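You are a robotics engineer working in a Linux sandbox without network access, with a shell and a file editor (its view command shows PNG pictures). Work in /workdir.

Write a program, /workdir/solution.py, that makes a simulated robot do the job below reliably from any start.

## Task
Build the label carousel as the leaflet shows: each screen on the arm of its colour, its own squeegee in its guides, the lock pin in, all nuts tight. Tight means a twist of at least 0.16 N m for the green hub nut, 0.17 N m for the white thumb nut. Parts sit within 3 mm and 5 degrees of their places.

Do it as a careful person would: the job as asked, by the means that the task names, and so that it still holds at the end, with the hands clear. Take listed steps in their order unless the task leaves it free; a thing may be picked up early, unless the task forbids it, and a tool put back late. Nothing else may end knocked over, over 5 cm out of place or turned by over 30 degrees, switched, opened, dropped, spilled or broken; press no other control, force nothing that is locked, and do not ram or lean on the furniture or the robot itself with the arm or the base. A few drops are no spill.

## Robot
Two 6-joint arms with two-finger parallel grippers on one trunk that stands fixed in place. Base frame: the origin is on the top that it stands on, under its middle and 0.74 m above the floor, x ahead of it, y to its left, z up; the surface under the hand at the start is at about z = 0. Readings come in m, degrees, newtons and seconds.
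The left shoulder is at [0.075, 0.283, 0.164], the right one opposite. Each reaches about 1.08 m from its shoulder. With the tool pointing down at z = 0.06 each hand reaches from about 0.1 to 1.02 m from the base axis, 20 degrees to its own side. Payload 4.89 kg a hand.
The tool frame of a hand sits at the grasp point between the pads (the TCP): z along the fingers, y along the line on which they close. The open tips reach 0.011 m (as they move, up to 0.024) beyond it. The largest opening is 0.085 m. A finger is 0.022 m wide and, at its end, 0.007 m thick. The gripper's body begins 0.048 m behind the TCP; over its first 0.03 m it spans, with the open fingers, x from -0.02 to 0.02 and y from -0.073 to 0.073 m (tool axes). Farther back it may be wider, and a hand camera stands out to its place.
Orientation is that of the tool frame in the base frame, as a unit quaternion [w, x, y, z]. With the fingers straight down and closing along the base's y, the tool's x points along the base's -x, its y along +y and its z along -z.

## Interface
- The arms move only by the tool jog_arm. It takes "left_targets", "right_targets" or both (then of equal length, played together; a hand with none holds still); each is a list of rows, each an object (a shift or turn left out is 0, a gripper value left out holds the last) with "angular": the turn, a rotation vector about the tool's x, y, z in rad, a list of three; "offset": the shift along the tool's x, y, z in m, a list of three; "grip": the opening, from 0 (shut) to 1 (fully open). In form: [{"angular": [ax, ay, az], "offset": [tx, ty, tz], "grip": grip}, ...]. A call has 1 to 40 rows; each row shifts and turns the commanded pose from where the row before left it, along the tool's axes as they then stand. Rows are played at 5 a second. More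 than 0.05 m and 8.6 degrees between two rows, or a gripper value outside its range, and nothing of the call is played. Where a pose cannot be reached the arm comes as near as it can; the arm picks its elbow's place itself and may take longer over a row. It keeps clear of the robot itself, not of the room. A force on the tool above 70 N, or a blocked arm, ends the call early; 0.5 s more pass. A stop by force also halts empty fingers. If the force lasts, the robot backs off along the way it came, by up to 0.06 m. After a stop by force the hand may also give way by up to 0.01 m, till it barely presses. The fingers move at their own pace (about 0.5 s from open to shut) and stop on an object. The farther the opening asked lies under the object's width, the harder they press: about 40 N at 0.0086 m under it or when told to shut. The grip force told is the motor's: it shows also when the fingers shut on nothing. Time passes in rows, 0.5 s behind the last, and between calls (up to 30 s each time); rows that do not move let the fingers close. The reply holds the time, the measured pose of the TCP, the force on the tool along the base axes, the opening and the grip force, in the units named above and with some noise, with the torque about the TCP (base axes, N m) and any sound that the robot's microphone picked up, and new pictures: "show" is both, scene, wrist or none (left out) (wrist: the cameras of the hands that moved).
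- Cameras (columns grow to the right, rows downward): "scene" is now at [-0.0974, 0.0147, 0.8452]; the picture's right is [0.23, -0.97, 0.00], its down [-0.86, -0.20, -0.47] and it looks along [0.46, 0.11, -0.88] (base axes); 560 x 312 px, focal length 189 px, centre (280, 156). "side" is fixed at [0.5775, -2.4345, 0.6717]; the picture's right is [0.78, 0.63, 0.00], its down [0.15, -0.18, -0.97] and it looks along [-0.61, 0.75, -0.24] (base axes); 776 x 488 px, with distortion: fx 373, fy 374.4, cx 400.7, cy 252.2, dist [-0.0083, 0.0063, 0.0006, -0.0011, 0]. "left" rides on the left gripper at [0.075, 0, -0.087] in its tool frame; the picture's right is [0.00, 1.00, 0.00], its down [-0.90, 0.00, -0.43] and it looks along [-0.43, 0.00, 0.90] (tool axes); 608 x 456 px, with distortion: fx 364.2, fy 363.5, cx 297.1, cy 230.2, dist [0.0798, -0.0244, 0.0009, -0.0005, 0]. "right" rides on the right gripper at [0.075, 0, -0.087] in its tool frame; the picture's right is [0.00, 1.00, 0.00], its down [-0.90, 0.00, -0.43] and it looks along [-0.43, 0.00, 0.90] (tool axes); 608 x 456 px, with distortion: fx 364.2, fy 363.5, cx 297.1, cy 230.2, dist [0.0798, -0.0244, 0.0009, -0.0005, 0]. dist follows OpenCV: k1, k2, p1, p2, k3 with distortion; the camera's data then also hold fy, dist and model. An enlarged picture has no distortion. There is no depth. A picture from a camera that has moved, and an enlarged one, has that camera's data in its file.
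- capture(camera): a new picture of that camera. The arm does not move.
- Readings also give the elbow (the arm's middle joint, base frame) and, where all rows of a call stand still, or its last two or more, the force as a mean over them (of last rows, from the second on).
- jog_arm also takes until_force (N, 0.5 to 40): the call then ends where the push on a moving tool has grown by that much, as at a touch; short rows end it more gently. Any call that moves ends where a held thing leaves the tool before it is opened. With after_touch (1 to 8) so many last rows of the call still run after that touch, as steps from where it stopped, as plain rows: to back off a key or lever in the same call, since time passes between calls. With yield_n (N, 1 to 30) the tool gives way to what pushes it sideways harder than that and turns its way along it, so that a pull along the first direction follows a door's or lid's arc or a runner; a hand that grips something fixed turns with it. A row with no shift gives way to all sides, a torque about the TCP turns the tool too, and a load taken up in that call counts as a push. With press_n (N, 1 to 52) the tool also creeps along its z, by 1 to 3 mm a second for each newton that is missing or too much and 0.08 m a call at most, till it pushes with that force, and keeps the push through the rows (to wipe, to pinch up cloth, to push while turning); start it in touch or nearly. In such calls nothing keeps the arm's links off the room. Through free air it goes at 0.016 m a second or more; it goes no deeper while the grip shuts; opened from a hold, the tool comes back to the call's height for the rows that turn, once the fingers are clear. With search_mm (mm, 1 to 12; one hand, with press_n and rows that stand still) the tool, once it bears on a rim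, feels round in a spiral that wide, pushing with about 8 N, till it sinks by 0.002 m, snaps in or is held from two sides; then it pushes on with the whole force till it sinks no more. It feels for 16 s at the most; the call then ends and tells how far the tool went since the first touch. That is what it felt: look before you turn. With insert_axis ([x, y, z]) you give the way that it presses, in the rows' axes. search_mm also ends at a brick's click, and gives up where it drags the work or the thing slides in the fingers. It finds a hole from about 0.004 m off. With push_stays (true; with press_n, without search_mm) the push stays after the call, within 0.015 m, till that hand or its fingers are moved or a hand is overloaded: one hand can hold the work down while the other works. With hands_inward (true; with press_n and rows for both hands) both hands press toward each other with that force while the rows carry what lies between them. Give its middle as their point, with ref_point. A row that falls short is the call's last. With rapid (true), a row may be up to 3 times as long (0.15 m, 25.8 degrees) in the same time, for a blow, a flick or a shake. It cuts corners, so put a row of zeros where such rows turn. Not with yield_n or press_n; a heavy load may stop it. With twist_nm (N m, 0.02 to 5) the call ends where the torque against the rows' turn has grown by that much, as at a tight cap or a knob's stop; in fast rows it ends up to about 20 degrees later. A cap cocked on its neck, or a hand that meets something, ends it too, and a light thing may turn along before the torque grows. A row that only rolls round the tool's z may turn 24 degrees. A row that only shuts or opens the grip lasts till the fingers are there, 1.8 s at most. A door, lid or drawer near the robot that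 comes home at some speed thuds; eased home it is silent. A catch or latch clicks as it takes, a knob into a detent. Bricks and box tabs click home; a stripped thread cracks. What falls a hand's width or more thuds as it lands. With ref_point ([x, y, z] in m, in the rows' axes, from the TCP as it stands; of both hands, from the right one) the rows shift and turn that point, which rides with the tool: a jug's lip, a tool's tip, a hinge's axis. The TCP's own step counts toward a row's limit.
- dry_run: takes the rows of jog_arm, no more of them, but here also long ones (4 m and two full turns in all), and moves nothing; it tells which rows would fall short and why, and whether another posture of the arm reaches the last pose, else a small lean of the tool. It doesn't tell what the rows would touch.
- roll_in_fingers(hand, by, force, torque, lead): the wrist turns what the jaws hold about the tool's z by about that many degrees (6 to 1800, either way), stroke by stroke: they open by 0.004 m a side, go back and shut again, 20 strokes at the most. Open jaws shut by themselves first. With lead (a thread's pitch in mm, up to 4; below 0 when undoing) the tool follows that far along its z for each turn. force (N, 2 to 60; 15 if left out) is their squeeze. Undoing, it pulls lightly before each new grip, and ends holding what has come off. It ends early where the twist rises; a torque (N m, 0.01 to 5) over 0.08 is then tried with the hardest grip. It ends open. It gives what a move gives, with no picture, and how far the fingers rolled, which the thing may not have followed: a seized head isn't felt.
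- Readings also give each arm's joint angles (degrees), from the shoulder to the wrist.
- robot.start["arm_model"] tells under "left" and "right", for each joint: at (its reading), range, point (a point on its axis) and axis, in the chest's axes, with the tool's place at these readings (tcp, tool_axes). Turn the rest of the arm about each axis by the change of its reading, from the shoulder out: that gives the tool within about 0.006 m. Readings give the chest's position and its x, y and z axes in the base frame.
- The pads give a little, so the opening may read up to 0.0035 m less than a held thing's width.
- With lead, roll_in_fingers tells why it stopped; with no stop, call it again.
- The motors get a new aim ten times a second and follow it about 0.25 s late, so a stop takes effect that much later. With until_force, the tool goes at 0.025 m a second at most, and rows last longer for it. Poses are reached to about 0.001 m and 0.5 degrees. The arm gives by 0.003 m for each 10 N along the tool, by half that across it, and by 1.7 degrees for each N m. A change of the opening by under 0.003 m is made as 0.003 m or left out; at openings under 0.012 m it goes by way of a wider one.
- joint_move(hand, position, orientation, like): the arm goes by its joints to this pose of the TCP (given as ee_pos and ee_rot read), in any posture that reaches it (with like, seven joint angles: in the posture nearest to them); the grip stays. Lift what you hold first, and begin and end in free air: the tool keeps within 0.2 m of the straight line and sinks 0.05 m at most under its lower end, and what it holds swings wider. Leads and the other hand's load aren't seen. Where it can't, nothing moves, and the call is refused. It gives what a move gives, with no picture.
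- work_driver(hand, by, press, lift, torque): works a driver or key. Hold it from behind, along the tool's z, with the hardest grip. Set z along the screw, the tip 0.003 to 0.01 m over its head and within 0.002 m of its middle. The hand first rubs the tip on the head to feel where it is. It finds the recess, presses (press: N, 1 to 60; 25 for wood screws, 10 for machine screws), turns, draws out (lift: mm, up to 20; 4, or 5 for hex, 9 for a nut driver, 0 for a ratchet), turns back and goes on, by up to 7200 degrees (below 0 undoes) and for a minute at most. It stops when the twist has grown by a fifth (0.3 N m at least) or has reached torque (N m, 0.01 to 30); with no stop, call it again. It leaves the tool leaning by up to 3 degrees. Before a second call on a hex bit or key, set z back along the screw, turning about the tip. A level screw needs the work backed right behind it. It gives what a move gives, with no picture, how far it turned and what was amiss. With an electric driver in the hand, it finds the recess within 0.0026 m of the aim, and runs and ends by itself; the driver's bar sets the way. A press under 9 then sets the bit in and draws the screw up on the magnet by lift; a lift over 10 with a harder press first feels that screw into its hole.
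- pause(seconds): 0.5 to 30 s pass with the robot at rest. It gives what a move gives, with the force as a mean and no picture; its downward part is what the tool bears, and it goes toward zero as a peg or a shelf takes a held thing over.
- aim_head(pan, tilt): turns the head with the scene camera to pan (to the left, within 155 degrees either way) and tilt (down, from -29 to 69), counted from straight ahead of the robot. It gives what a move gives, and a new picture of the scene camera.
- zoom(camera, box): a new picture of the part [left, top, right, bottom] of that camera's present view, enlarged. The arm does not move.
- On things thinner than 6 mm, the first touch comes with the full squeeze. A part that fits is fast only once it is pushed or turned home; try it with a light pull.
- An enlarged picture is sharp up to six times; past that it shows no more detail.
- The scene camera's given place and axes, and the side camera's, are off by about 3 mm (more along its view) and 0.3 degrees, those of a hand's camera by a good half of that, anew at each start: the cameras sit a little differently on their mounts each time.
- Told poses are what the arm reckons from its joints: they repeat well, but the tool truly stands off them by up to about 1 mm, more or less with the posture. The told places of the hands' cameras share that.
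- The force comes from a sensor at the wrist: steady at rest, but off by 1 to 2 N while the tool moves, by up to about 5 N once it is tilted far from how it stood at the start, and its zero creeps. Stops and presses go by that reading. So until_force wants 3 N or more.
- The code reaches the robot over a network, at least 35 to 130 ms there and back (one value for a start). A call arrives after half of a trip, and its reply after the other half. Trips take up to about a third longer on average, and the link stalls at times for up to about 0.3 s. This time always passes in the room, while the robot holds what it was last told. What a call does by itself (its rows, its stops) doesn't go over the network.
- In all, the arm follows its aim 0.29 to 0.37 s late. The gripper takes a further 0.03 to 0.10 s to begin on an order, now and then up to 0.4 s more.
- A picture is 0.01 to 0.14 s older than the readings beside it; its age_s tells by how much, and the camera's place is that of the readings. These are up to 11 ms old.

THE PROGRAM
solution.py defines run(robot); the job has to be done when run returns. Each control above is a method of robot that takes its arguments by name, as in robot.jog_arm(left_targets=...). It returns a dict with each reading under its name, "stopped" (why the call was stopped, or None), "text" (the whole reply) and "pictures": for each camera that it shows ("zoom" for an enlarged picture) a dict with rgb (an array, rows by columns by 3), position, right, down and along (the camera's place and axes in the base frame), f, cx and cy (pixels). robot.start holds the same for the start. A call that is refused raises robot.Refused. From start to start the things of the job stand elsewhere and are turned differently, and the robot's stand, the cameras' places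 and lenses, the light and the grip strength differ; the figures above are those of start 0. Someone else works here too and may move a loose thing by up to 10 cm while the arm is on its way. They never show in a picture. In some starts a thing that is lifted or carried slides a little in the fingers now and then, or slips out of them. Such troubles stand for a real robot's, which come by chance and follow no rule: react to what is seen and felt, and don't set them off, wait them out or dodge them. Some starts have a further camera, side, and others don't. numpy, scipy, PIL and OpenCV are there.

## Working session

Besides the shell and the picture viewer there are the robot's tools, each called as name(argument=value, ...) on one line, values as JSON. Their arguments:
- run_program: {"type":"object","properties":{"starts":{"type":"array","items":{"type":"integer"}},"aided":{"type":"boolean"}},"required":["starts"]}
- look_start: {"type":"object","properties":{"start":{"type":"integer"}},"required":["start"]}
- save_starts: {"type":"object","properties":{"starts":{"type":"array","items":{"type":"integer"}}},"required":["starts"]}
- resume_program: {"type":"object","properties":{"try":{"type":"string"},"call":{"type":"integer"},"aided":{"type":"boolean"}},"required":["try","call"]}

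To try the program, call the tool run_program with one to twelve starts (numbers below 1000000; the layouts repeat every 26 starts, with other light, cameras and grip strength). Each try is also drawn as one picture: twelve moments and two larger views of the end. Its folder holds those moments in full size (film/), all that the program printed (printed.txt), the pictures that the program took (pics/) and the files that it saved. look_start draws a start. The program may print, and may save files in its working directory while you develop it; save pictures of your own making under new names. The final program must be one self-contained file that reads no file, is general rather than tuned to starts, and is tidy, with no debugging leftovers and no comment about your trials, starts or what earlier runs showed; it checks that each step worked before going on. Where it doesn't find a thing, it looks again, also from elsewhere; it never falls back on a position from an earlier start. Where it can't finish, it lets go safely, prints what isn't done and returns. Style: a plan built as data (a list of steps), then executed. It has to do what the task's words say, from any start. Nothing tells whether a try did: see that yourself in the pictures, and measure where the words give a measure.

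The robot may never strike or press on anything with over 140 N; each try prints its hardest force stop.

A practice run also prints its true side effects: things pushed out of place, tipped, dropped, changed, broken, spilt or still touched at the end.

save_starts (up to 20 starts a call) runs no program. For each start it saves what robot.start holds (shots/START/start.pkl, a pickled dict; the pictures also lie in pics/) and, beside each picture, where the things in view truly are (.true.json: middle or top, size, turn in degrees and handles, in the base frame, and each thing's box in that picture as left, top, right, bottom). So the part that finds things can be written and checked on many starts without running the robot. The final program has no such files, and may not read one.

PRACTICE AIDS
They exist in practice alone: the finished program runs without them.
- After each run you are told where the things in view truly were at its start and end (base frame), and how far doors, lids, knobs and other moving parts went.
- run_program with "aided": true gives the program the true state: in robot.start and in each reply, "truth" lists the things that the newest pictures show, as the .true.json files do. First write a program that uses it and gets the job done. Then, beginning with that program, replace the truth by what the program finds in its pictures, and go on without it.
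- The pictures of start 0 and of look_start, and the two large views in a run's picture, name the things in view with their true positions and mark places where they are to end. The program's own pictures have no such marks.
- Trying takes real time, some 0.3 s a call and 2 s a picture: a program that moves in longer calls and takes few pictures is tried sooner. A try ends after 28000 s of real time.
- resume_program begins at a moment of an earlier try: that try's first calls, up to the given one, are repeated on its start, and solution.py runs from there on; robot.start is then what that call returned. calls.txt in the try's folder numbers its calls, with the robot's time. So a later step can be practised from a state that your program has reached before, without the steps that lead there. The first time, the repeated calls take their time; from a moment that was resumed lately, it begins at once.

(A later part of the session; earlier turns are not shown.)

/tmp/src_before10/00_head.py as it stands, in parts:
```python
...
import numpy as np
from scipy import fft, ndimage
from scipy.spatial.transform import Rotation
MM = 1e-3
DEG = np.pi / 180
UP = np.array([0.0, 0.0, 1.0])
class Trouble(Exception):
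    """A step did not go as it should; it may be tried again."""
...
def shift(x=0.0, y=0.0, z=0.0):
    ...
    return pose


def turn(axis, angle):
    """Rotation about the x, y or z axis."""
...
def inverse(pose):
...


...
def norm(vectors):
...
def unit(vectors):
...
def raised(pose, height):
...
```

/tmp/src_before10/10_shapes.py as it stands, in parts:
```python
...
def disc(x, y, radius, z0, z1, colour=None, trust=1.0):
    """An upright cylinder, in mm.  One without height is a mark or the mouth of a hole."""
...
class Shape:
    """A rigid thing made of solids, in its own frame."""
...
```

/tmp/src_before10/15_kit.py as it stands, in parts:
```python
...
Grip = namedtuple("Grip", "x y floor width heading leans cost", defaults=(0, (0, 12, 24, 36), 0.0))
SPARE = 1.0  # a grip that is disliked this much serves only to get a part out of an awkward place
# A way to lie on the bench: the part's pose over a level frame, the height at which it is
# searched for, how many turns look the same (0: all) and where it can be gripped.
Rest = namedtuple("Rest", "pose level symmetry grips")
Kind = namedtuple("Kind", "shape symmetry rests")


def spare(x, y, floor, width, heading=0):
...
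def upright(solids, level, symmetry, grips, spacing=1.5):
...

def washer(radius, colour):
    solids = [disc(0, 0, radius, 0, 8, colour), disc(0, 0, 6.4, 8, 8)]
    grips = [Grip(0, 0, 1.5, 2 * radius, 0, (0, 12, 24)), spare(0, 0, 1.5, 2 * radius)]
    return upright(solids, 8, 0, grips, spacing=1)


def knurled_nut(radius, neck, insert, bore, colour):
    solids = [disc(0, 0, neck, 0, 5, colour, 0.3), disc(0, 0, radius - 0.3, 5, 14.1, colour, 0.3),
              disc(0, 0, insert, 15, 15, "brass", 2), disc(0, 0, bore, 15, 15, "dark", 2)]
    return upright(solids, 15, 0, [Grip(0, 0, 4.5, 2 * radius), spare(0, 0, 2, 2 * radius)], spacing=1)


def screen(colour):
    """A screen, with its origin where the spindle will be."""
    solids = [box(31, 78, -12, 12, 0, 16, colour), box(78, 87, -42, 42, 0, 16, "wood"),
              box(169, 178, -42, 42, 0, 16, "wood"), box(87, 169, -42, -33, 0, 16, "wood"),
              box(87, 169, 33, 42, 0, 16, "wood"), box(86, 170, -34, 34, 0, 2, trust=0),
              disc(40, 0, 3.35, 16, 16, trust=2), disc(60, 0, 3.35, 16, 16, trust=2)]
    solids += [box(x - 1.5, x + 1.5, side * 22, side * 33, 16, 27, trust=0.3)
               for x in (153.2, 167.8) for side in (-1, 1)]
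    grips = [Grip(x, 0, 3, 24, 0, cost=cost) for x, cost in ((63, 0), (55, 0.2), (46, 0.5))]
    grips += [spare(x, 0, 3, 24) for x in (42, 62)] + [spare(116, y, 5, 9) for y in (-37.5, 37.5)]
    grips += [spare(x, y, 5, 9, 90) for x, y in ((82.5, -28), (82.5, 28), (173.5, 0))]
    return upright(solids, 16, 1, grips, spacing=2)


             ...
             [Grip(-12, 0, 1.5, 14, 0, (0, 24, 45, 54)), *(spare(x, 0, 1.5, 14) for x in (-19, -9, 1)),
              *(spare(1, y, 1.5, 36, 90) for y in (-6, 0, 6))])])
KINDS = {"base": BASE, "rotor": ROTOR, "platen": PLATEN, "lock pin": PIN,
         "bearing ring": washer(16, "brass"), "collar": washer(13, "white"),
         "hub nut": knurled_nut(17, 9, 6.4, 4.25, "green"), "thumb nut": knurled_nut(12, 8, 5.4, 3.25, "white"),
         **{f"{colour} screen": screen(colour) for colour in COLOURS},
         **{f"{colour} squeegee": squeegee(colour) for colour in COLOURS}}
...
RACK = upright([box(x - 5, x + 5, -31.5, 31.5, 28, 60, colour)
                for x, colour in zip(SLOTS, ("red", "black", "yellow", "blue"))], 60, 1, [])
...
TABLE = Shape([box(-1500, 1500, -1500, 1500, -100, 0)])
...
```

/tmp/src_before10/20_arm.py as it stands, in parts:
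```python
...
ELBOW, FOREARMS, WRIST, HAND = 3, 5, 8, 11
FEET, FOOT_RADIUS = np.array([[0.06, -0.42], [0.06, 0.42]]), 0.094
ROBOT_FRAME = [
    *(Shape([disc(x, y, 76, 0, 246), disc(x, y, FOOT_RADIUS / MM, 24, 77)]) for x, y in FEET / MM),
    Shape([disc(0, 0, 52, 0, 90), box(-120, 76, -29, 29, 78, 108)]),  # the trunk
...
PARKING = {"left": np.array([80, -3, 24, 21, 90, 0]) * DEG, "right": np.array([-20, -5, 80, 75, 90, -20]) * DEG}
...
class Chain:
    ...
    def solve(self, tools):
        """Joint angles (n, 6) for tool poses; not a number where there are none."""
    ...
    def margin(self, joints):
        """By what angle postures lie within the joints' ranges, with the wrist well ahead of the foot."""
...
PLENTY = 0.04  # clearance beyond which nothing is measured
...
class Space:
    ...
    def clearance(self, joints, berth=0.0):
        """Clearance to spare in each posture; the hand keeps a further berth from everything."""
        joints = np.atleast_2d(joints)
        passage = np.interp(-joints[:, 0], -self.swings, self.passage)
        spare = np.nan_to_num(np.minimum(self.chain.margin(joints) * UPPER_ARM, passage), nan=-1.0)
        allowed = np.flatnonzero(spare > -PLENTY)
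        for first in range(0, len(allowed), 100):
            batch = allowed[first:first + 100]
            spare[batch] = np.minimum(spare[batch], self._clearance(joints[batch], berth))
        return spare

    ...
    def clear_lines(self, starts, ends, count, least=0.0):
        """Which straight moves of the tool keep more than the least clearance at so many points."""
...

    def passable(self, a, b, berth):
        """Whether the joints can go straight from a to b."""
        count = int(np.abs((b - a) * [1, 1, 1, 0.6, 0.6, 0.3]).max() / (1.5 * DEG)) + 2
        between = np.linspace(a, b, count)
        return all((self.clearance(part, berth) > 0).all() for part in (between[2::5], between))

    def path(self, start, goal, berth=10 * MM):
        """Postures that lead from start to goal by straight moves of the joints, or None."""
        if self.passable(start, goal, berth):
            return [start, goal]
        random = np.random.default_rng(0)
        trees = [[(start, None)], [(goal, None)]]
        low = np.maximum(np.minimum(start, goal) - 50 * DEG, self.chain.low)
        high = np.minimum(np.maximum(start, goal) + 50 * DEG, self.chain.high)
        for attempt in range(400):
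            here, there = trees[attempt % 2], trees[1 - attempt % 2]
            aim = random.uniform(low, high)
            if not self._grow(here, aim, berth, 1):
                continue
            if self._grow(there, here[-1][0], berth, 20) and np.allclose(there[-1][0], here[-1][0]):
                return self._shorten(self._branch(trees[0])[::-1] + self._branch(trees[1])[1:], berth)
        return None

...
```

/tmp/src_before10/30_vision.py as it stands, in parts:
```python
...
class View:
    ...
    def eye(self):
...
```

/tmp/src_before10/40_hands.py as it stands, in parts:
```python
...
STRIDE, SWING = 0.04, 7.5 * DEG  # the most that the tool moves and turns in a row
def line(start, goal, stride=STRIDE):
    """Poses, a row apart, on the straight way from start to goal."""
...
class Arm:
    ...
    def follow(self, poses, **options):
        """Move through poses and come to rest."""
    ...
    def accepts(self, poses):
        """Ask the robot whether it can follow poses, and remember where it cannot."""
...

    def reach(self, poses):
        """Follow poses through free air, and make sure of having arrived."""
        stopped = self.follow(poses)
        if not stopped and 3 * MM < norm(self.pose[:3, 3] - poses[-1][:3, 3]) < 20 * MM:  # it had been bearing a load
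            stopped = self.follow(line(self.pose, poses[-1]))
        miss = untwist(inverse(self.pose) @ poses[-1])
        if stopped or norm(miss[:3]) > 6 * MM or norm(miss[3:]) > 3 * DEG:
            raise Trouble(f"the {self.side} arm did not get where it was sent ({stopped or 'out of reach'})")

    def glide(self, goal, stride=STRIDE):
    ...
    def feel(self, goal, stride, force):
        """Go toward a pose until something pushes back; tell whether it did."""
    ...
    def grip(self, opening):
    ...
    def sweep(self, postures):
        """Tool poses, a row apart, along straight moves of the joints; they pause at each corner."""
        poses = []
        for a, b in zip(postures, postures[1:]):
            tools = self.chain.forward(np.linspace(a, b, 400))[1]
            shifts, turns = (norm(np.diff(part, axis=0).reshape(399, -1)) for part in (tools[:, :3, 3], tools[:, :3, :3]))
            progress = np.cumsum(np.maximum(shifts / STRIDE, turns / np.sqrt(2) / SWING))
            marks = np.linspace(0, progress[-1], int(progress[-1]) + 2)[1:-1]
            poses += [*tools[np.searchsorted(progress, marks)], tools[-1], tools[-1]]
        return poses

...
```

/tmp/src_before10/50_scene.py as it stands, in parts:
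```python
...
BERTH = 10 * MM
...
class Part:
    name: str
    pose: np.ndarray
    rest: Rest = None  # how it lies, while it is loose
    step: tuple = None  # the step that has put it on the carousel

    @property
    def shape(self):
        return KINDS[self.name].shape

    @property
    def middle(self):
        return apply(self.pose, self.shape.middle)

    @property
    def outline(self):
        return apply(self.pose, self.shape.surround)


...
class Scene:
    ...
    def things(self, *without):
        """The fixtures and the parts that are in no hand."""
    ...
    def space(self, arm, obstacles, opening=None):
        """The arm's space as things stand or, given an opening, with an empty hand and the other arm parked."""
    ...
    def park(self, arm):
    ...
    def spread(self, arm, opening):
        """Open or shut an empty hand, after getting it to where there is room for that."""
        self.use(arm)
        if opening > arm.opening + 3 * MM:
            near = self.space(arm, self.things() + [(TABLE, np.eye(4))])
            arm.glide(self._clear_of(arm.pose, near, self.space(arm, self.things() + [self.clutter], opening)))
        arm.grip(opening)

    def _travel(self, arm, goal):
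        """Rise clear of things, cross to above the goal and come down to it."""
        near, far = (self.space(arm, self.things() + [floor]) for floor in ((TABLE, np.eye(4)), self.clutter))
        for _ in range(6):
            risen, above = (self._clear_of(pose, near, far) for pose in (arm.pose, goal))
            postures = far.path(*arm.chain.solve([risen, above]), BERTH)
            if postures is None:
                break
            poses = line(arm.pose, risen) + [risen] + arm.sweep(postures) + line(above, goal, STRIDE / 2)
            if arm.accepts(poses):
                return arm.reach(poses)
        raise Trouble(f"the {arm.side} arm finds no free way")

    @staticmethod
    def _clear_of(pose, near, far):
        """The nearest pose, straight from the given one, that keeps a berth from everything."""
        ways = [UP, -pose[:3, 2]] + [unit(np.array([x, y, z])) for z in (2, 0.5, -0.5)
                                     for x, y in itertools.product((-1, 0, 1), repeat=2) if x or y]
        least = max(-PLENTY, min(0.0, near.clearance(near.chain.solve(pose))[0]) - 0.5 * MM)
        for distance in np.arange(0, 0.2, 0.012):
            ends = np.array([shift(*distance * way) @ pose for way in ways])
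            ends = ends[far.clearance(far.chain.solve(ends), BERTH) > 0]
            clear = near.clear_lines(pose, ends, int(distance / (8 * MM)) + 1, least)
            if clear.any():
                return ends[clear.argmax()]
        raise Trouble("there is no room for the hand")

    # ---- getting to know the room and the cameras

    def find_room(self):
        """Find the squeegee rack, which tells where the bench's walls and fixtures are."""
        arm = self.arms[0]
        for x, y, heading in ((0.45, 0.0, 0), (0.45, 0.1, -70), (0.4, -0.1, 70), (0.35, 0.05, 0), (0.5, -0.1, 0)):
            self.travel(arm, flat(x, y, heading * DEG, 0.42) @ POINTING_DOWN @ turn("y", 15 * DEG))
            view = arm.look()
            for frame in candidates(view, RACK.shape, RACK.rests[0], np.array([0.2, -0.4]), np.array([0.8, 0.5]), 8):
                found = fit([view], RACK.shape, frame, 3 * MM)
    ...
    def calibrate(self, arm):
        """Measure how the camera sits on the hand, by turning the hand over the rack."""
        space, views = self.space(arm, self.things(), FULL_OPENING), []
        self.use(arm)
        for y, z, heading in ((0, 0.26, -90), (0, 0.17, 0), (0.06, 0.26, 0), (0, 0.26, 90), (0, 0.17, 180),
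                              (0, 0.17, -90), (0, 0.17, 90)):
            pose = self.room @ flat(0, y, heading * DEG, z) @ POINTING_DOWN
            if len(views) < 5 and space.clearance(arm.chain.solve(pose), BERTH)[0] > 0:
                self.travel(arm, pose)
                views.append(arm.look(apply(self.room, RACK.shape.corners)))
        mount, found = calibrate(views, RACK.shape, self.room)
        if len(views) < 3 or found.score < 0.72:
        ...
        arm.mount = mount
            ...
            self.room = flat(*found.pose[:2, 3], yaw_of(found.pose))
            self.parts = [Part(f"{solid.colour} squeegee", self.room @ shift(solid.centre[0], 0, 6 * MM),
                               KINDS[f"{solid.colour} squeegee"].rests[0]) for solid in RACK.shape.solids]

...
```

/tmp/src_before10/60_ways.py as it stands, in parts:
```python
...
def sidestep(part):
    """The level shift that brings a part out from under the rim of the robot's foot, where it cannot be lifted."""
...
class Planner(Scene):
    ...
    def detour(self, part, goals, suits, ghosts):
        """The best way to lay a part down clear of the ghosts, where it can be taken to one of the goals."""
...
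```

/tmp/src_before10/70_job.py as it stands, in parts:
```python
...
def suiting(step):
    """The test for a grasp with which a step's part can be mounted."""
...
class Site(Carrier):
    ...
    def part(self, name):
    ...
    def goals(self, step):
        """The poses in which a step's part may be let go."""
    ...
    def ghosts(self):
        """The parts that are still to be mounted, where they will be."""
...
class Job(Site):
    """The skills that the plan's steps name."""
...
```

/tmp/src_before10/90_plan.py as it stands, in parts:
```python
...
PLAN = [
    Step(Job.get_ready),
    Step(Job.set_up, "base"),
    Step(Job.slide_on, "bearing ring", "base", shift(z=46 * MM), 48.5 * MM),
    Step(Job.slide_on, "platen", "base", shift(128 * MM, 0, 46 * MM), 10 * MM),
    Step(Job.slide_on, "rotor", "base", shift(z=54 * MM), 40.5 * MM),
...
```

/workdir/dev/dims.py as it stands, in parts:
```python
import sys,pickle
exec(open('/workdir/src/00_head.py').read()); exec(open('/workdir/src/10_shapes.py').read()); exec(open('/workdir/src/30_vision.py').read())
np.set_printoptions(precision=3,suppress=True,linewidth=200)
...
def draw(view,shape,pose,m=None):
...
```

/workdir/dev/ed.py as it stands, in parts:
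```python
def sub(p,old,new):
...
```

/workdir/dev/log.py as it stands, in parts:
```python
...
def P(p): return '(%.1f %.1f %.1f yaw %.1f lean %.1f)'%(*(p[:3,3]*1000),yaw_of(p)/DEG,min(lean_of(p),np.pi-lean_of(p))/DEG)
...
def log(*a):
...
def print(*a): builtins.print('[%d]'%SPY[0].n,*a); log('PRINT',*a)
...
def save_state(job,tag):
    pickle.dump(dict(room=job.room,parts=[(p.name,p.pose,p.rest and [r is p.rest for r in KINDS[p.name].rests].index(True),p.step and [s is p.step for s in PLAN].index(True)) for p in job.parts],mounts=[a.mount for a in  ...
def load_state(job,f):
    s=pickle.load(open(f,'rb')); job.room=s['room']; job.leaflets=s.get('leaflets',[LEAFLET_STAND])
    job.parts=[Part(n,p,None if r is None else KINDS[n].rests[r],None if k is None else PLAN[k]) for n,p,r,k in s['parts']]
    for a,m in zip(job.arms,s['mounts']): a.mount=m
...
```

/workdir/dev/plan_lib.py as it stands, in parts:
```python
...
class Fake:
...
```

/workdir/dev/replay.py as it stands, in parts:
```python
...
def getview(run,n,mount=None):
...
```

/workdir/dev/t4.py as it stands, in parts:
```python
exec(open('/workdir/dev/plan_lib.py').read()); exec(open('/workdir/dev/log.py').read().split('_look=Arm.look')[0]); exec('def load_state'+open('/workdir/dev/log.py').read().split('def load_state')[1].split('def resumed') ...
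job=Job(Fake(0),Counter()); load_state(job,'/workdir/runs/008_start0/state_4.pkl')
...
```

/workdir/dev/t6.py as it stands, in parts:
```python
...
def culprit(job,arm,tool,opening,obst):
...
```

```bash
cd /workdir; cat src/30_vision.py src/35_find.py
```

```text
# ---------------------------------------------------------------- measuring by edges

class View:
    """A picture without distortion and the pose of the camera that took it."""

    def __init__(self, picture, mount=np.eye(4)):
        self.rgb, self.f = picture["rgb"], picture["f"]
        self.centre = np.array([picture["cx"], picture["cy"]], float)
        self.size = np.array(self.rgb.shape[1::-1])
        self.told = shift(*picture["position"])
        axes = np.c_[picture["right"], picture["down"], picture["along"]]
        self.told[:3, :3] = Rotation.from_matrix(axes).as_matrix()
        self.pose = self.told @ mount
        self.tone = cv2.GaussianBlur(np.sqrt(self.rgb.astype(np.float32) / 255 + 0.02), (0, 0), 0.8)
        self.blockers = []

    @property
    def eye(self):
        return self.pose[:3, 3]

    def project(self, points):
        """Pixels and depths of points."""
        local = apply(inverse(self.pose), points)
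        depth = np.maximum(local[..., 2], 1e-3)
        return local[..., :2] / depth[..., None] * self.f + self.centre, depth

    def sample(self, image, pixels):
        pixels = pixels.astype(np.float32)
        return cv2.remap(image, pixels[..., 0], pixels[..., 1], cv2.INTER_LINEAR,
                         borderMode=cv2.BORDER_REPLICATE)

    def sees(self, points, others=(), border=4):
        """Which points are in the picture and hidden by none of the (shape, pose) others."""
        pixels, _ = self.project(points)
        seen = ((pixels > border) & (pixels < self.size - 1 - border)).all(-1)
        for shape, pose in (*self.blockers, *others):
            if seen.any():
                back = inverse(pose)
                seen[seen] = ~shape.hides(apply(back, self.eye), apply(back, points[seen]))
        return seen


Matches = namedtuple("Matches", "points normals gaps weights trust whole pixel")


def match_edges(view, shape, pose, reach, others=()):
    """Look across each visible edge of the shape, up to reach, for the edge in the picture.

    Each match says how far (gaps) a model point is from the found edge, along a normal.
    """
    rows = shape.edges(apply(inverse(pose), view.eye))
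    points, tangents = apply(pose, rows[:, :3]), rows[:, 3:6] @ pose[:3, :3].T
    rays = unit(points - view.eye)
    normals = np.cross(rays, tangents)
    keep = (norm(normals) > 0.25) & view.sees(points, others)
    if keep.sum() < 8:
        return None
    points, normals, rays = points[keep], unit(normals[keep]), rays[keep]
    pixel = float(np.median(view.project(points)[1])) / view.f
    step = max(0.5 * pixel, reach / 25)
    count = int(np.ceil(max(reach, 2 * pixel) / step))
    across = np.arange(-count - 2, count + 3) * step
    along = np.cross(normals, rays) * max(pixel, 0.25 * MM)
    profile = sum(view.sample(view.tone, view.project(
        (points + k * along)[:, None] + across[:, None] * normals[:, None])[0]) for k in (-1, 0, 1)) / 3
    slope = norm(profile[:, 2:] - profile[:, :-2]) * pixel / (2 * step)
    left, middle, right = slope[:, :-2], slope[:, 1:-1], slope[:, 2:]
    places = across[2:-2]
    merit = np.where((middle >= left) & (middle > right), np.sqrt(middle), 0)
    best = (merit * np.exp(-(places / (count * step)) ** 2)).argmax(1)
    left, middle, right, merit = (a[np.arange(len(best)), best] for a in (left, middle, right, merit))
    bend = np.minimum(left - 2 * middle + right, -1e-9)
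    gaps = places[best] + step * np.clip(0.5 * (left - right) / bend, -0.5, 0.5)
    weights = np.clip((merit ** 2 - 0.004) / 0.016, 0, 1)
    return Matches(points, normals, gaps, weights, rows[keep, 6], rows[:, 6].sum(), pixel)


def inliers(matches, width):
    """Robust weights: one for a match that fits, zero beyond the width."""
    width = max(width, 1.5 * matches.pixel)
    return matches.weights * np.clip(1 - (matches.gaps / width) ** 2, 0, 1) ** 2


def leverage(matches, frame):
    """How the gaps close under a small twist of the given frame."""
    arms = np.cross(matches.points - frame[:3, 3], matches.normals)
    return np.c_[matches.normals @ frame[:3, :3], arms @ frame[:3, :3]]


# How much of a shape's edges the pictures confirm: of those in sight (score), in all (count), of its outline (share).
Fit = namedtuple("Fit", "pose score count share")
STANDING = np.array([10 * MM, 10 * MM, 0.3 * MM, 0.15 * DEG, 0.15 * DEG, 15 * DEG])  # how far a pose may be off


def narrowing(reach):
    """Search widths for the rounds of a fit."""
    return np.geomspace(reach, 0.5 * MM, 8)


def add_evidence(normal, matches, jacobian, reach):
    """Add a picture's matches to the normal equations, kept as one wide matrix."""
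    weights = inliers(matches, 1.5 * reach) * matches.trust / max(0.7 * MM, 2 * matches.pixel) ** 2
    normal += (jacobian * weights[:, None]).T @ np.c_[jacobian, matches.gaps]


def agreement(views, shape, pose, others=()):
    found = [m for m in (match_edges(view, shape, pose, MM, others) for view in views) if m]
    if not found:
        return Fit(pose, 0.0, 0.0, 0.0)
    count = sum(inliers(m, max(0.8 * MM, 2 * m.pixel)) @ m.trust for m in found)
    return Fit(pose, count / sum(m.trust.sum() for m in found), count, count / sum(m.whole for m in found))


def fit(views, shape, pose, reach, spread=STANDING, frame=None, others=()):
    """Move a shape until its edges meet those in the pictures; it may twist by about spread in the frame."""
    frame = shift(*apply(pose, shape.middle)) if frame is None else frame
    within, moved = inverse(frame) @ pose, np.zeros(6)
    for width in narrowing(reach):
        normal = np.c_[np.diag(spread ** -2), -moved * spread ** -2]
        for view in views:
            matches = match_edges(view, shape, frame @ twist(moved) @ within, width, others)
            if matches:
                add_evidence(normal, matches, leverage(matches, frame @ twist(moved)), width)
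        moved += np.linalg.solve(normal[:, :6], normal[:, 6])
    return agreement(views, shape, frame @ twist(moved) @ within, others)


def best_fit(views, shape, pose, spread=STANDING, frame=None, others=()):
    """Fit a shape from its supposed pose and, while the match is poor, from poses round that."""
    frame = shift(*apply(pose, shape.middle)) if frame is None else frame
    best = fit(views, shape, pose, 2.5 * MM, spread, frame, others)
    steps = np.r_[[4 * MM] * 3, [min(3.5 * MM / shape.radius, 12 * DEG)] * 3]
    for times, axis in itertools.product((1, -1, 2, -2, 3, -3), range(6)):
        if best.score > 0.8:
            break
        if abs(times) * steps[axis] < 2.5 * spread[axis]:
            start = frame @ twist(np.eye(6)[axis] * times * steps) @ inverse(frame) @ pose
            found = fit(views, shape, start, 2.5 * MM, spread, frame, others)
            if found.score > best.score + 0.02 and found.count > best.count:
                best = found
    return best


def calibrate(views, shape, pose):
    """From views of one standing thing, find how the camera truly sits on its mount."""
    alone = [best_fit([view], shape, pose, np.r_[STANDING[:2], 3 * MM, STANDING[3:]]) for view in views]
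    rows = [np.c_[-view.told[:3, :3], np.eye(3, 2), (found.pose - pose)[:3, 3]] * found.score ** 4
            for view, found in zip(views, alone)]
    rows = np.vstack([*rows, 0.05 * np.eye(5, 6)])
    guess = np.linalg.lstsq(rows[:, :5], rows[:, 5], rcond=None)[0]  # the shifts of the camera and of the thing
    pose = shift(*guess[3:]) @ pose
    spread, moved = np.r_[[2 * MM] * 3, [0.25 * DEG] * 3, STANDING], np.r_[guess[:3], np.zeros(9)]
    for width in np.repeat(narrowing(3 * MM), 2):
        normal = np.c_[np.diag(spread ** -2), -moved * spread ** -2]
        frame = pose @ twist(moved[6:])
        for view in views:
            view.pose = view.told @ twist(moved[:6])
            matches = match_edges(view, shape, frame, width)
            if matches:
                add_evidence(normal, matches, np.c_[-leverage(matches, view.pose), leverage(matches, frame)], width)
        moved += np.linalg.solve(normal[:, :12], normal[:, 12])
    return twist(moved[:6]), agreement(views, shape, pose @ twist(moved[6:]))


# ---------------------------------------------------------------- finding things

# For each colour: log(red / green), log(blue / green) and log(brightness), then how far each may be off.
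PALETTE = {"white": (0.02, -0.1, 5.2, 0.15, 0.18, 0.5), "metal": (0.02, -0.16, 4.6, 0.15, 0.2, 0.6),
           "slate": (-0.03, -0.04, 4.3, 0.15, 0.22, 0.6), "black": (0.03, -0.1, 3.65, 0.17, 0.22, 0.5),
           "yellow": (0.19, -1.3, 4.55, 0.16, 0.7, 0.5), "red": (0.95, -0.2, 4.1, 0.4, 0.25, 0.5),
           "blue": (-0.37, 0.42, 4.25, 0.25, 0.27, 0.5), "green": (-0.55, -0.5, 4.1, 0.3, 0.3, 0.5),
           "orange": (0.53, -0.8, 4.3, 0.2, 0.5, 0.5), "wood": (0.2, -0.42, 4.7, 0.15, 0.22, 0.5),
           "brass": (0.22, -0.95, 4.3, 0.2, 0.65, 1.0), "dark": (0.2, -0.5, 3.2, 0.6, 0.9, 1.1)}


def tints(samples):
    """The colour of picture samples (..., samples, 3) in the terms of the palette."""
    red, green, blue = np.moveaxis(np.log(np.median(samples, -2) + 8.0), -1, 0)
    return np.stack([red - green, blue - green, (red + green + blue) / 3], -1)


def colour_error(view, shape, pose, others=(), unseen=np.inf):
    """How unlike the shape's colours the picture is, whatever the light; up to 1 is a match."""
    seen = {}
    for colour, points in shape.paint.items():
        points = apply(pose, points)
        points = points[view.sees(points, others)]
        if len(points) > 3:
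            seen[colour] = tints(view.sample(view.rgb, view.project(points[None])[0])[0])
    if shape.solids[0].colour not in seen:
        return unseen
    expected = np.array([PALETTE[colour] for colour in seen])
    errors = np.array(list(seen.values())) - expected[:, :3]
    errors[:, 2] -= np.average(errors[:, 2], weights=expected[:, 5] ** -2)
    return float(np.abs(errors / expected[:, 3:]).max())


def hue_errors(view, shape, poses):
    """How unlike the shape's first colour the picture is, for each of many poses."""
    colour = shape.solids[0].colour
    points, expected = shape.paint[colour], np.array(PALETTE[colour])
    points = points[::len(points) // 15 + 1] @ poses[:, :3, :3].transpose(0, 2, 1) + poses[:, None, :3, 3]
    return np.abs((tints(view.sample(view.rgb, view.project(points)[0])) - expected[:3]) / expected[3:])[:, :2].max(1)


def edge_field(view, corner, size, cell, level):
    """The picture laid on a level plane, as edge directions (doubled angles) of about unit strength."""
    plane = np.array([[cell, 0, corner[0]], [0, cell, corner[1]], [0, 0, level], [0, 0, 1]])
    lens = np.array([[view.f, 0, view.centre[0]], [0, view.f, view.centre[1]], [0, 0, 1]])
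    warp = lens @ (inverse(view.pose) @ plane)[:3]
    pixel = (view.eye[2] - level) / view.f
    tone = cv2.GaussianBlur(view.tone, (0, 0), max(0.3, 0.5 * cell / pixel))
    laid = cv2.warpPerspective(tone, warp, size, flags=cv2.INTER_LINEAR | cv2.WARP_INVERSE_MAP,
                               borderValue=(np.nan,) * 3)
    slope = np.nan_to_num(cv2.Sobel(laid, -1, 1, 0, scale=1 / 8) + 1j * cv2.Sobel(laid, -1, 0, 1, scale=1 / 8))
    return ((slope ** 2).sum(-1) / ((np.abs(slope) ** 2).sum(-1) + 0.02 ** 2)).astype(np.complex64)


def candidates(view, shape, rest, low, high, count):
    """The poses between low and high in which the resting shape's outline and colour show best."""
    rows = shape.edges(apply(inverse(rest.pose), 50 * UP))
    points, tangents = apply(rest.pose, rows[:, :3]), rows[:, 3:6] @ rest.pose[:3, :3].T
    keep = np.abs(points[:, 2] - rest.level) < 7.5 * MM
    middle = complex(*apply(rest.pose, shape.middle)[:2])
    places = points[keep, :2] @ [1, 1j] - middle
    normals = -(tangents[keep, :2] @ [1, 1j]) ** 2 * np.sqrt(rows[keep, 6])
    extent = np.abs(places).max()
    cell = np.clip(extent / 16, 0.9 * MM, 2.6 * MM)
    corner = low - extent
    size = [fft.next_fast_len(int(length / cell) + 2) for length in high - low + 2 * extent]
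    spectrum = fft.fft2(edge_field(view, corner, size, cell, rest.level))
    turns = int(2 * np.pi * extent / (1.7 * cell) / rest.symmetry) if rest.symmetry else 1
    peaks = []
    for yaw in np.arange(turns) * 2 * np.pi / turns / max(rest.symmetry, 1):
        turned = places * np.exp(1j * yaw) / cell
        template = np.zeros(size[::-1], np.complex64)
        np.add.at(template, (np.rint(turned.imag).astype(int), np.rint(turned.real).astype(int)),
                  normals * np.exp(2j * yaw) / np.abs(normals).sum())
        scores = np.ascontiguousarray(fft.ifft2(spectrum * fft.fft2(template).conj()).real)
        ys, xs = np.nonzero((scores > 0.2) & (scores == cv2.dilate(scores, np.ones((7, 7)))))
        peaks += [(scores[y, x], complex(*corner) + complex(x, y) * cell, yaw) for y, x in zip(ys, xs)]
    peaks = sorted((peak for peak in peaks if low[0] <= peak[1].real <= high[0] and low[1] <= peak[1].imag <= high[1]),
                   key=lambda peak: -peak[0])[:3000]
    if not peaks:
        return []
    centred = shift(-middle.real, -middle.imag) @ rest.pose
    poses = np.array([flat(place.real, place.imag, yaw) @ centred for _, place, yaw in peaks])
    best = []
    for i in np.argsort(0.15 * np.maximum(hue_errors(view, shape, poses), 0.8) - [peak[0] for peak in peaks]):
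        if len(best) < count and all(abs(peaks[i][1] - peaks[k][1]) > 0.5 * extent
                                     or abs(wrap(peaks[i][2] - peaks[k][2])) > 40 * DEG for k in best):
            best.append(i)
    return poses[best]
```

```bash
cd /workdir && cat > /tmp/a.py <<'EOF'
__name__='x'
exec(open('/workdir/dev/t6.py').read())
job=Job(Fake(17),PLAN); load_state(job,'/workdir/runs/025_start69/state_8.pkl')
v=getview('025_start69',332); arm=job.arms[1]; job.arms[0].joints=PARKING['right']; arm.joints=arm.chain.solve(v.d['tool'])[0]
p=job.part('red screen'); st=PLAN[9]; w=job.detour(p,job.goals(st),suiting(st),job.ghosts()); print(P(w.start@w.grasp.tool),P(w.goal@w.grasp.tool),w.grasp.slant)
arm.load=p; arm.load_pose=inverse(w.grasp.tool); arm.opening=0.024; arm.pose=raised(sidestep(p)@w.start@w.grasp.tool,0.072)
near, far = (job.space(arm, job.things() + [floor]) for floor in ((TABLE, np.eye(4)), job.clutter))
for pose in (arm.pose,raised(w.goal@w.grasp.tool,0.045)):
    q=arm.chain.solve(pose); print(q/DEG,near.clearance(q)*1e3,far.clearance(q,BERTH)*1e3,arm.chain.margin(q)/DEG)
    try: print(P(job._clear_of(pose,near,far)))
    except Trouble as t: print(t)
for d in ([0,0.02,0],[0,0.04,0],[0,0,0.02],[0,0,0.06],[0.02,0.02,0],[-0.02,0.02,0]):
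    q=arm.chain.solve(shift(*d)@arm.pose); print(d,near.clearance(q)*1e3,far.clearance(q,BERTH)*1e3,culprit(job,arm,shift(*d)@arm.pose,0.024,job.things()))
cv2.imwrite('/tmp/m.png',draw(job,0.9))
EOF
python /tmp/a.py
```

```text
(125.0 618.4 28.9 yaw -138.0 lean 24.0) (167.6 183.6 29.2 yaw 150.0 lean 24.0) False
[[-89.33 -19.06 142.25 106.27 107.28 -44.67]] [-10.92] [-10.92] [17.75]
there is no room for the hand
[[ 33.07 -10.79 139.57 104.81  88.75   2.81]] [34.81] [-4.5] [20.43]
(167.6 183.6 86.2 yaw 150.0 lean 24.0)
[0, 0.02, 0] [-30.92] [-30.92] WALL-31
[0, 0.04, 0] [-50.92] [-50.92] WALL-51
[0, 0, 0.02] [-10.92] [-10.92] WALL-11
[0, 0, 0.06] [-31.92] [-31.92] WALL-32
[0.02, 0.02, 0] [-30.91] [-30.91] WALL-31
[-0.02, 0.02, 0] [-30.94] [-30.94] WALL-31
```

```bash
cd /workdir && cat dev/ed.py; grep "check yellow screen" runs/025_start97/log.txt | head -3 | cut -c1-140; ls runs/025_start97/o0*yellow*; cat dev/lib.py | head -20; cat dev/all6.sh; cat dev/lint.py | head -30
```

```text
def sub(p,old,new):
    p='/workdir/'+p; s=open(p).read(); assert s.count(old)==1,(p,old[:70],s.count(old)); open(p,'w').write(s.replace(old,new))
def between(p,a,b,new):
    p='/workdir/'+p; s=open(p).read(); assert s.count(a)==1,(p,a,s.count(a)); i=s.index(a); j=len(s) if b is None else s.index(b,i); open(p,'w').write(s[:i]+new+s[j:])
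[52 t83 c17]   check yellow screen (525.0 265.3 -0.0 yaw 89.9 lean 0.0) score 0.73 n 186 col 1.84 no
[60 t100 c23]   check yellow screen (524.9 265.5 -0.0 yaw 90.0 lean 0.0) score 0.73 n 185 col 1.56 OK
[321 t546 c51]   check yellow screen (524.9 265.5 -0.0 yaw 90.0 lean 0.0) score 0.76 n 348 col 1.40 OK
runs/025_start97/o052_yellow_screen.jpg
runs/025_start97/o060_yellow_screen.jpg
import glob,pickle,json,os,sys,time
for _f in sorted(glob.glob('/workdir/src/*.py')): exec(compile(open(_f).read(),_f,'exec'))
np.set_printoptions(precision=3,suppress=True,linewidth=200)
def load(n): return pickle.load(open(n,'rb'))
#!/bin/bash
# dry-plan layouts on two cores -> /tmp/all6.txt
cd /workdir; L=${@:-$(seq 0 25)}; echo $L | tr ' ' '\n' | OMP_NUM_THREADS=1 OPENBLAS_NUM_THREADS=1 xargs -P2 -n1 timeout 400 python dev/t6.py > /tmp/all6.txt 2>&1; sort -n /tmp/all6.txt
# undefined global names, unknown attributes on self, long lines
import ast,builtins,glob,re
src=''.join(open(f).read() for f in sorted(glob.glob('/workdir/src/*.py'))); t=ast.parse(src)
stored={n.id for n in ast.walk(t) if isinstance(n,ast.Name) and isinstance(n.ctx,ast.Store)}|{n.name for n in ast.walk(t) if isinstance(n,(ast.FunctionDef,ast.ClassDef,ast.ExceptHandler))}|{a.arg for a in ast.walk(t) if isinstance(a,ast.arg)}|{(a.asname or a.name) for a in ast.walk(t) if isinstance(a,ast.alias)}
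loaded={n.id for n in ast.walk(t) if isinstance(n,ast.Name) and isinstance(n.ctx,ast.Load)}
print('undefined',loaded-stored-set(dir(builtins)))
attrs={n.attr for n in ast.walk(t) if isinstance(n,ast.Attribute) and isinstance(n.ctx,ast.Store)}|{n.name for n in ast.walk(t) if isinstance(n,ast.FunctionDef)}
used={n.attr for n in ast.walk(t) if isinstance(n,ast.Attribute) and isinstance(n.ctx,ast.Load)}
print('unknown attrs',{(n.value.id,n.attr) for n in ast.walk(t) if isinstance(n,ast.Attribute) and isinstance(n.value,ast.Name) and n.value.id in('self','arm','job') and n.attr not in attrs})
print('unused',{n for n in stored|attrs if n and n not in loaded|used and not n.startswith('__')})
print('long',[(i+1,len(l)) for i,l in enumerate(src.splitlines()) if len(l)>120])
import symtable
def walk(s,top):
    for y in s.get_symbols():
        if y.is_global() and y.is_referenced() and y.get_name() not in top and not hasattr(builtins,y.get_name()): print('unbound',s.get_name(),y.get_name())
    for c in s.get_children(): walk(c,top)
st=symtable.symtable(src,'s','exec'); walk(st,{y.get_name() for y in st.get_symbols() if y.is_assigned() or y.is_imported() or y.is_namespace()})
```

```bash
cd /workdir && cat > /tmp/e1.py <<'EOF'
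exec(open('/workdir/dev/ed.py').read())
sub('src/00_head.py','from scipy import fft, ndimage','from scipy import fft')
# ---- kit
sub('src/15_kit.py','''# A way to lie on the bench: the part's pose over a level frame, the height at which it is
# searched for, how many turns look the same (0: all) and where it can be gripped.
Rest = namedtuple("Rest", "pose level symmetry grips")
Kind = namedtuple("Kind", "shape symmetry rests")
''','''# A way to lie on the bench: the part's pose over a level frame, the height at which it is searched for,
# how many turns look the same (0: all), where it can be gripped and, if the part cannot be mounted from
# there, the rest into which it is turned next.
Rest = namedtuple("Rest", "pose level symmetry grips then", defaults=(None,))
Kind = namedtuple("Kind", "shape symmetry rests")  # a part is laid out in its first rest; it may fall into the others
''')
sub('src/15_kit.py','''def washer(radius, colour):
    solids = [disc(0, 0, radius, 0, 8, colour), disc(0, 0, 6.4, 8, 8)]
    grips = [Grip(0, 0, 1.5, 2 * radius, 0, (0, 12, 24)), spare(0, 0, 1.5, 2 * radius)]
    return upright(solids, 8, 0, grips, spacing=1)
''','''def tipped(angle, height):
    """The pose of a part that is turned about its y axis (degrees), with its origin at a height (mm)."""
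    return shift(z=height * MM) @ turn("y", angle * DEG)


def toppling(kind, pose, level, symmetry, grips):
    """The kind with a further rest, from which it is turned into its last one."""
    return kind._replace(rests=[*kind.rests, Rest(pose, level * MM, symmetry, grips, kind.rests[-1])])


def washer(radius, colour):
    solids = [disc(0, 0, radius, 0, 8, colour), disc(0, 0, 6.4, 8, 8)]
    grips = [Grip(0, 0, 1.5, 2 * radius, 0, (0, 12, 24)), spare(0, 0, 1.5, 2 * radius)]
    return upright(solids, 8, 0, grips, spacing=1)
''')
between('src/15_kit.py','''              disc(0, 0, insert, 15, 15, "brass", 2)''','def screen(','''              disc(0, 0, insert, 15, 15, "brass", 2), disc(0, 0, bore, 15, 15, "dark", 2),
              disc(0, 0, insert, 0, 0, trust=2), disc(0, 0, bore, 0, 0, trust=2)]
    width = 2 * radius
    nut = upright(solids, 15, 0, [Grip(0, 0, 4.5, width), spare(0, 0, 2, width)], spacing=1)
    nut = toppling(nut, tipped(90, radius), radius + 4, 1, [spare(x, 0, radius - 10.5, width) for x in (10, 18)])
    return toppling(nut, tipped(180, 15), 13, 0, [spare(x, 0, 1.5, width) for x in (0, 18 - radius)])


''')
sub('src/15_kit.py','''    return upright(solids, 16, 1, grips, spacing=2)
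''','''    on_end = toppling(upright(solids, 16, 1, grips, spacing=2), tipped(90, 178), 100, 1, [spare(19, 0, 112, 24)])
    return toppling(on_end, tipped(185.5, 13), 27, 1, [spare(-x, 0, 4, 24) for x in (45, 63)])
''')
sub('src/15_kit.py','''              *(spare(1, y, 1.5, 36, 90) for y in (-6, 0, 6))])])
''','''              *(spare(1, y, 1.5, 36, 90) for y in (-6, 0, 6))])])
PIN = toppling(PIN, tipped(-180, 17), 17, 0, [spare(x, 0, 1.5, 14) for x in (0, -10.5)])
''')
# ---- foot
sub('src/20_arm.py','FEET, FOOT_RADIUS = np.array([[0.06, -0.42], [0.06, 0.42]]), 0.094','FEET, FOOT_RADIUS = np.array([[0.06, -0.42], [0.06, 0.42]]), 0.103')
sub('src/20_arm.py','''    *(Shape([disc(x, y, 76, 0, 246), disc(x, y, FOOT_RADIUS / MM, 24, 77)]) for x, y in FEET / MM),''',
'''    *(Shape([disc(x, y, 76, 0, 246), disc(x, y, 95, 23, 87), disc(x, y, FOOT_RADIUS / MM, 33, 74)])
      for x, y in FEET / MM),''')
sub('src/20_arm.py','''    def passable(self, a, b, berth):
        """Whether the joints can go straight from a to b."""
        count = int(np.abs((b - a) * [1, 1, 1, 0.6, 0.6, 0.3]).max() / (1.5 * DEG)) + 2
        between = np.linspace(a, b, count)
        return all((self.clearance(part, berth) > 0).all() for part in (between[2::5], between))

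    def path(self, start, goal, berth=10 * MM):
        """Postures that lead from start to goal by straight moves of the joints, or None."""
        if self.passable(start, goal, berth):''','''
class Roadmap:
    """Ways through a space on which the hand keeps a berth, and the clearance stays over the least."""

    def __init__(self, space, berth, least=0.0):
        self.space, self.berth, self.least = space, berth, least

    def passable(self, a, b):
        """Whether the joints can go straight from a to b."""
        count = int(np.abs((b - a) * [1, 1, 1, 0.6, 0.6, 0.3]).max() / (0.35 * DEG + 2 * self.berth)) + 2
        between = np.linspace(a, b, count)
        return all((self.space.clearance(part, self.berth) > self.least).all() for part in (between[2::5], between))

    def path(self, start, goal):
        """Postures that lead from start to goal by straight moves of the joints, or None."""
        if self.passable(start, goal):''')
s=open('/workdir/src/20_arm.py').read(); i=s.index('        random = np.random.default_rng(0)')
s=s[:i]+s[i:].replace(', berth','').replace('self.chain.','self.space.chain.'); open('/workdir/src/20_arm.py','w').write(s)
# ---- hands
sub('src/40_hands.py','''    def reach(self, poses):
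        """Follow poses through free air, and make sure of having arrived."""
        stopped = self.follow(poses)''','''    def reach(self, poses, **options):
        """Follow poses through free air, and make sure of having arrived."""
        stopped = self.follow(poses, **options)''')
sub('src/40_hands.py','''            raise Trouble(f"the {self.side} arm did not get''','''            self.chain.refused += [] if stopped else [*self.chain.solve(poses[-1])]
            raise Trouble(f"the {self.side} arm did not get''')
sub('src/40_hands.py','''            shifts, turns = (norm(np.diff(part, axis=0).reshape(399, -1)) for part in (tools[:, :3, 3], tools[:, :3, :3]))
''','''            changes = np.diff(tools[:, :3], axis=0)
            shifts, turns = norm(changes[..., 3]), norm(norm(changes[..., :3]))
''')
# ---- scene
between('src/50_scene.py','    rest: Rest = None','    @property\n    def middle','''    step: tuple = None  # the step that has put it on the carousel

    @property
    def shape(self):
        return KINDS[self.name].shape

    @property
    def rest(self):
        return max(KINDS[self.name].rests, key=lambda rest: rest.pose[2, :3] @ self.pose[2, :3])

''')
between('src/50_scene.py','''            near = self.space(arm, self.things() + [(TABLE''','''    # ---- getting to know the room''','''            near = self.space(arm, self.things() + [(TABLE, np.eye(4))])
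            far = self.space(arm, self.things() + [self.clutter], opening)
            for pose in self._clear_of(arm.pose, near, far):
                arm.glide(pose)
                break
            else:
                self.park(arm)
        arm.grip(opening)

    def _travel(self, arm, goal):
        """Rise clear of things, cross to above the goal and come down to it; in tight places, creep and feel."""
        near, far = (self.space(arm, self.things() + [floor]) for floor in ((TABLE, np.eye(4)), self.clutter))
        for _ in range(6):
            poses, options = self._open_way(arm, goal, near, far), {}
            if not poses:
                poses, options = self._narrow_way(arm, goal, near), {"until_force": 15}
            if not poses:
                break
            if arm.accepts(poses):
                return arm.reach(poses, **options)
        raise Trouble(f"the {arm.side} arm finds no free way")

    def _open_way(self, arm, goal, near, far):
        ends = zip(self._clear_of(arm.pose, near, far), self._clear_of(goal, near, far))
        for risen, above in itertools.islice(ends, 1):
            postures = Roadmap(far, BERTH).path(*arm.chain.solve([risen, above]))
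            if postures:
                return line(arm.pose, risen) + [risen] + arm.sweep(postures) + line(above, goal, STRIDE / 2)
        return []

    @staticmethod
    def _narrow_way(arm, goal, near):
        ends = arm.chain.solve([arm.pose, goal])
        here, there = near.clearance(ends)
        postures = there > -MM and Roadmap(near, 0.0, min(here, there, 3 * MM) - MM).path(*ends)
        return arm.sweep(postures) if postures else []

    @staticmethod
    def _clear_of(pose, near, far):
        """Poses, straight from the given one and the nearest first, that keep a berth from everything."""
        ways = [UP, -pose[:3, 2]] + [unit(np.array([x, y, z])) for z in (2, 0.5, -0.5)
                                     for x, y in itertools.product((-1, 0, 1), repeat=2) if x or y]
        least = max(-PLENTY, min(0.0, near.clearance(near.chain.solve(pose))[0]) - 0.5 * MM)
        for distance in np.arange(0, 0.2, 0.012):
            ends = np.array([shift(*distance * way) @ pose for way in ways])
            ends = ends[far.clearance(far.chain.solve(ends), BERTH) > 0]
            yield from ends[near.clear_lines(pose, ends, int(distance / (8 * MM)) + 1, least)]

''')
sub('src/50_scene.py','''self.room @ shift(solid.centre[0], 0, 6 * MM),
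                               KINDS[f"{solid.colour} squeegee"].rests[0]) for solid in RACK.shape.solids]''','''self.room @ shift(solid.centre[0], 0, 6 * MM))
                          for solid in RACK.shape.solids]''')
EOF
python /tmp/e1.py && python - <<'EOF'
exec(open('/workdir/dev/ed.py').read())
sub('dev/log.py',"p.rest and [r is p.rest for r in KINDS[p.name].rests].index(True)","None")
sub('dev/log.py',"Part(n,p,None if r is None else KINDS[n].rests[r],None if k is None else PLAN[k])","Part(n,p,None if k is None else next(s for s in PLAN[k:] if s.part==n))")
EOF
python dev/mont.py /tmp/m.png 2 640 runs/025_start97/o052_yellow* runs/025_start97/o060_yellow*
```

```text
(no output)
```

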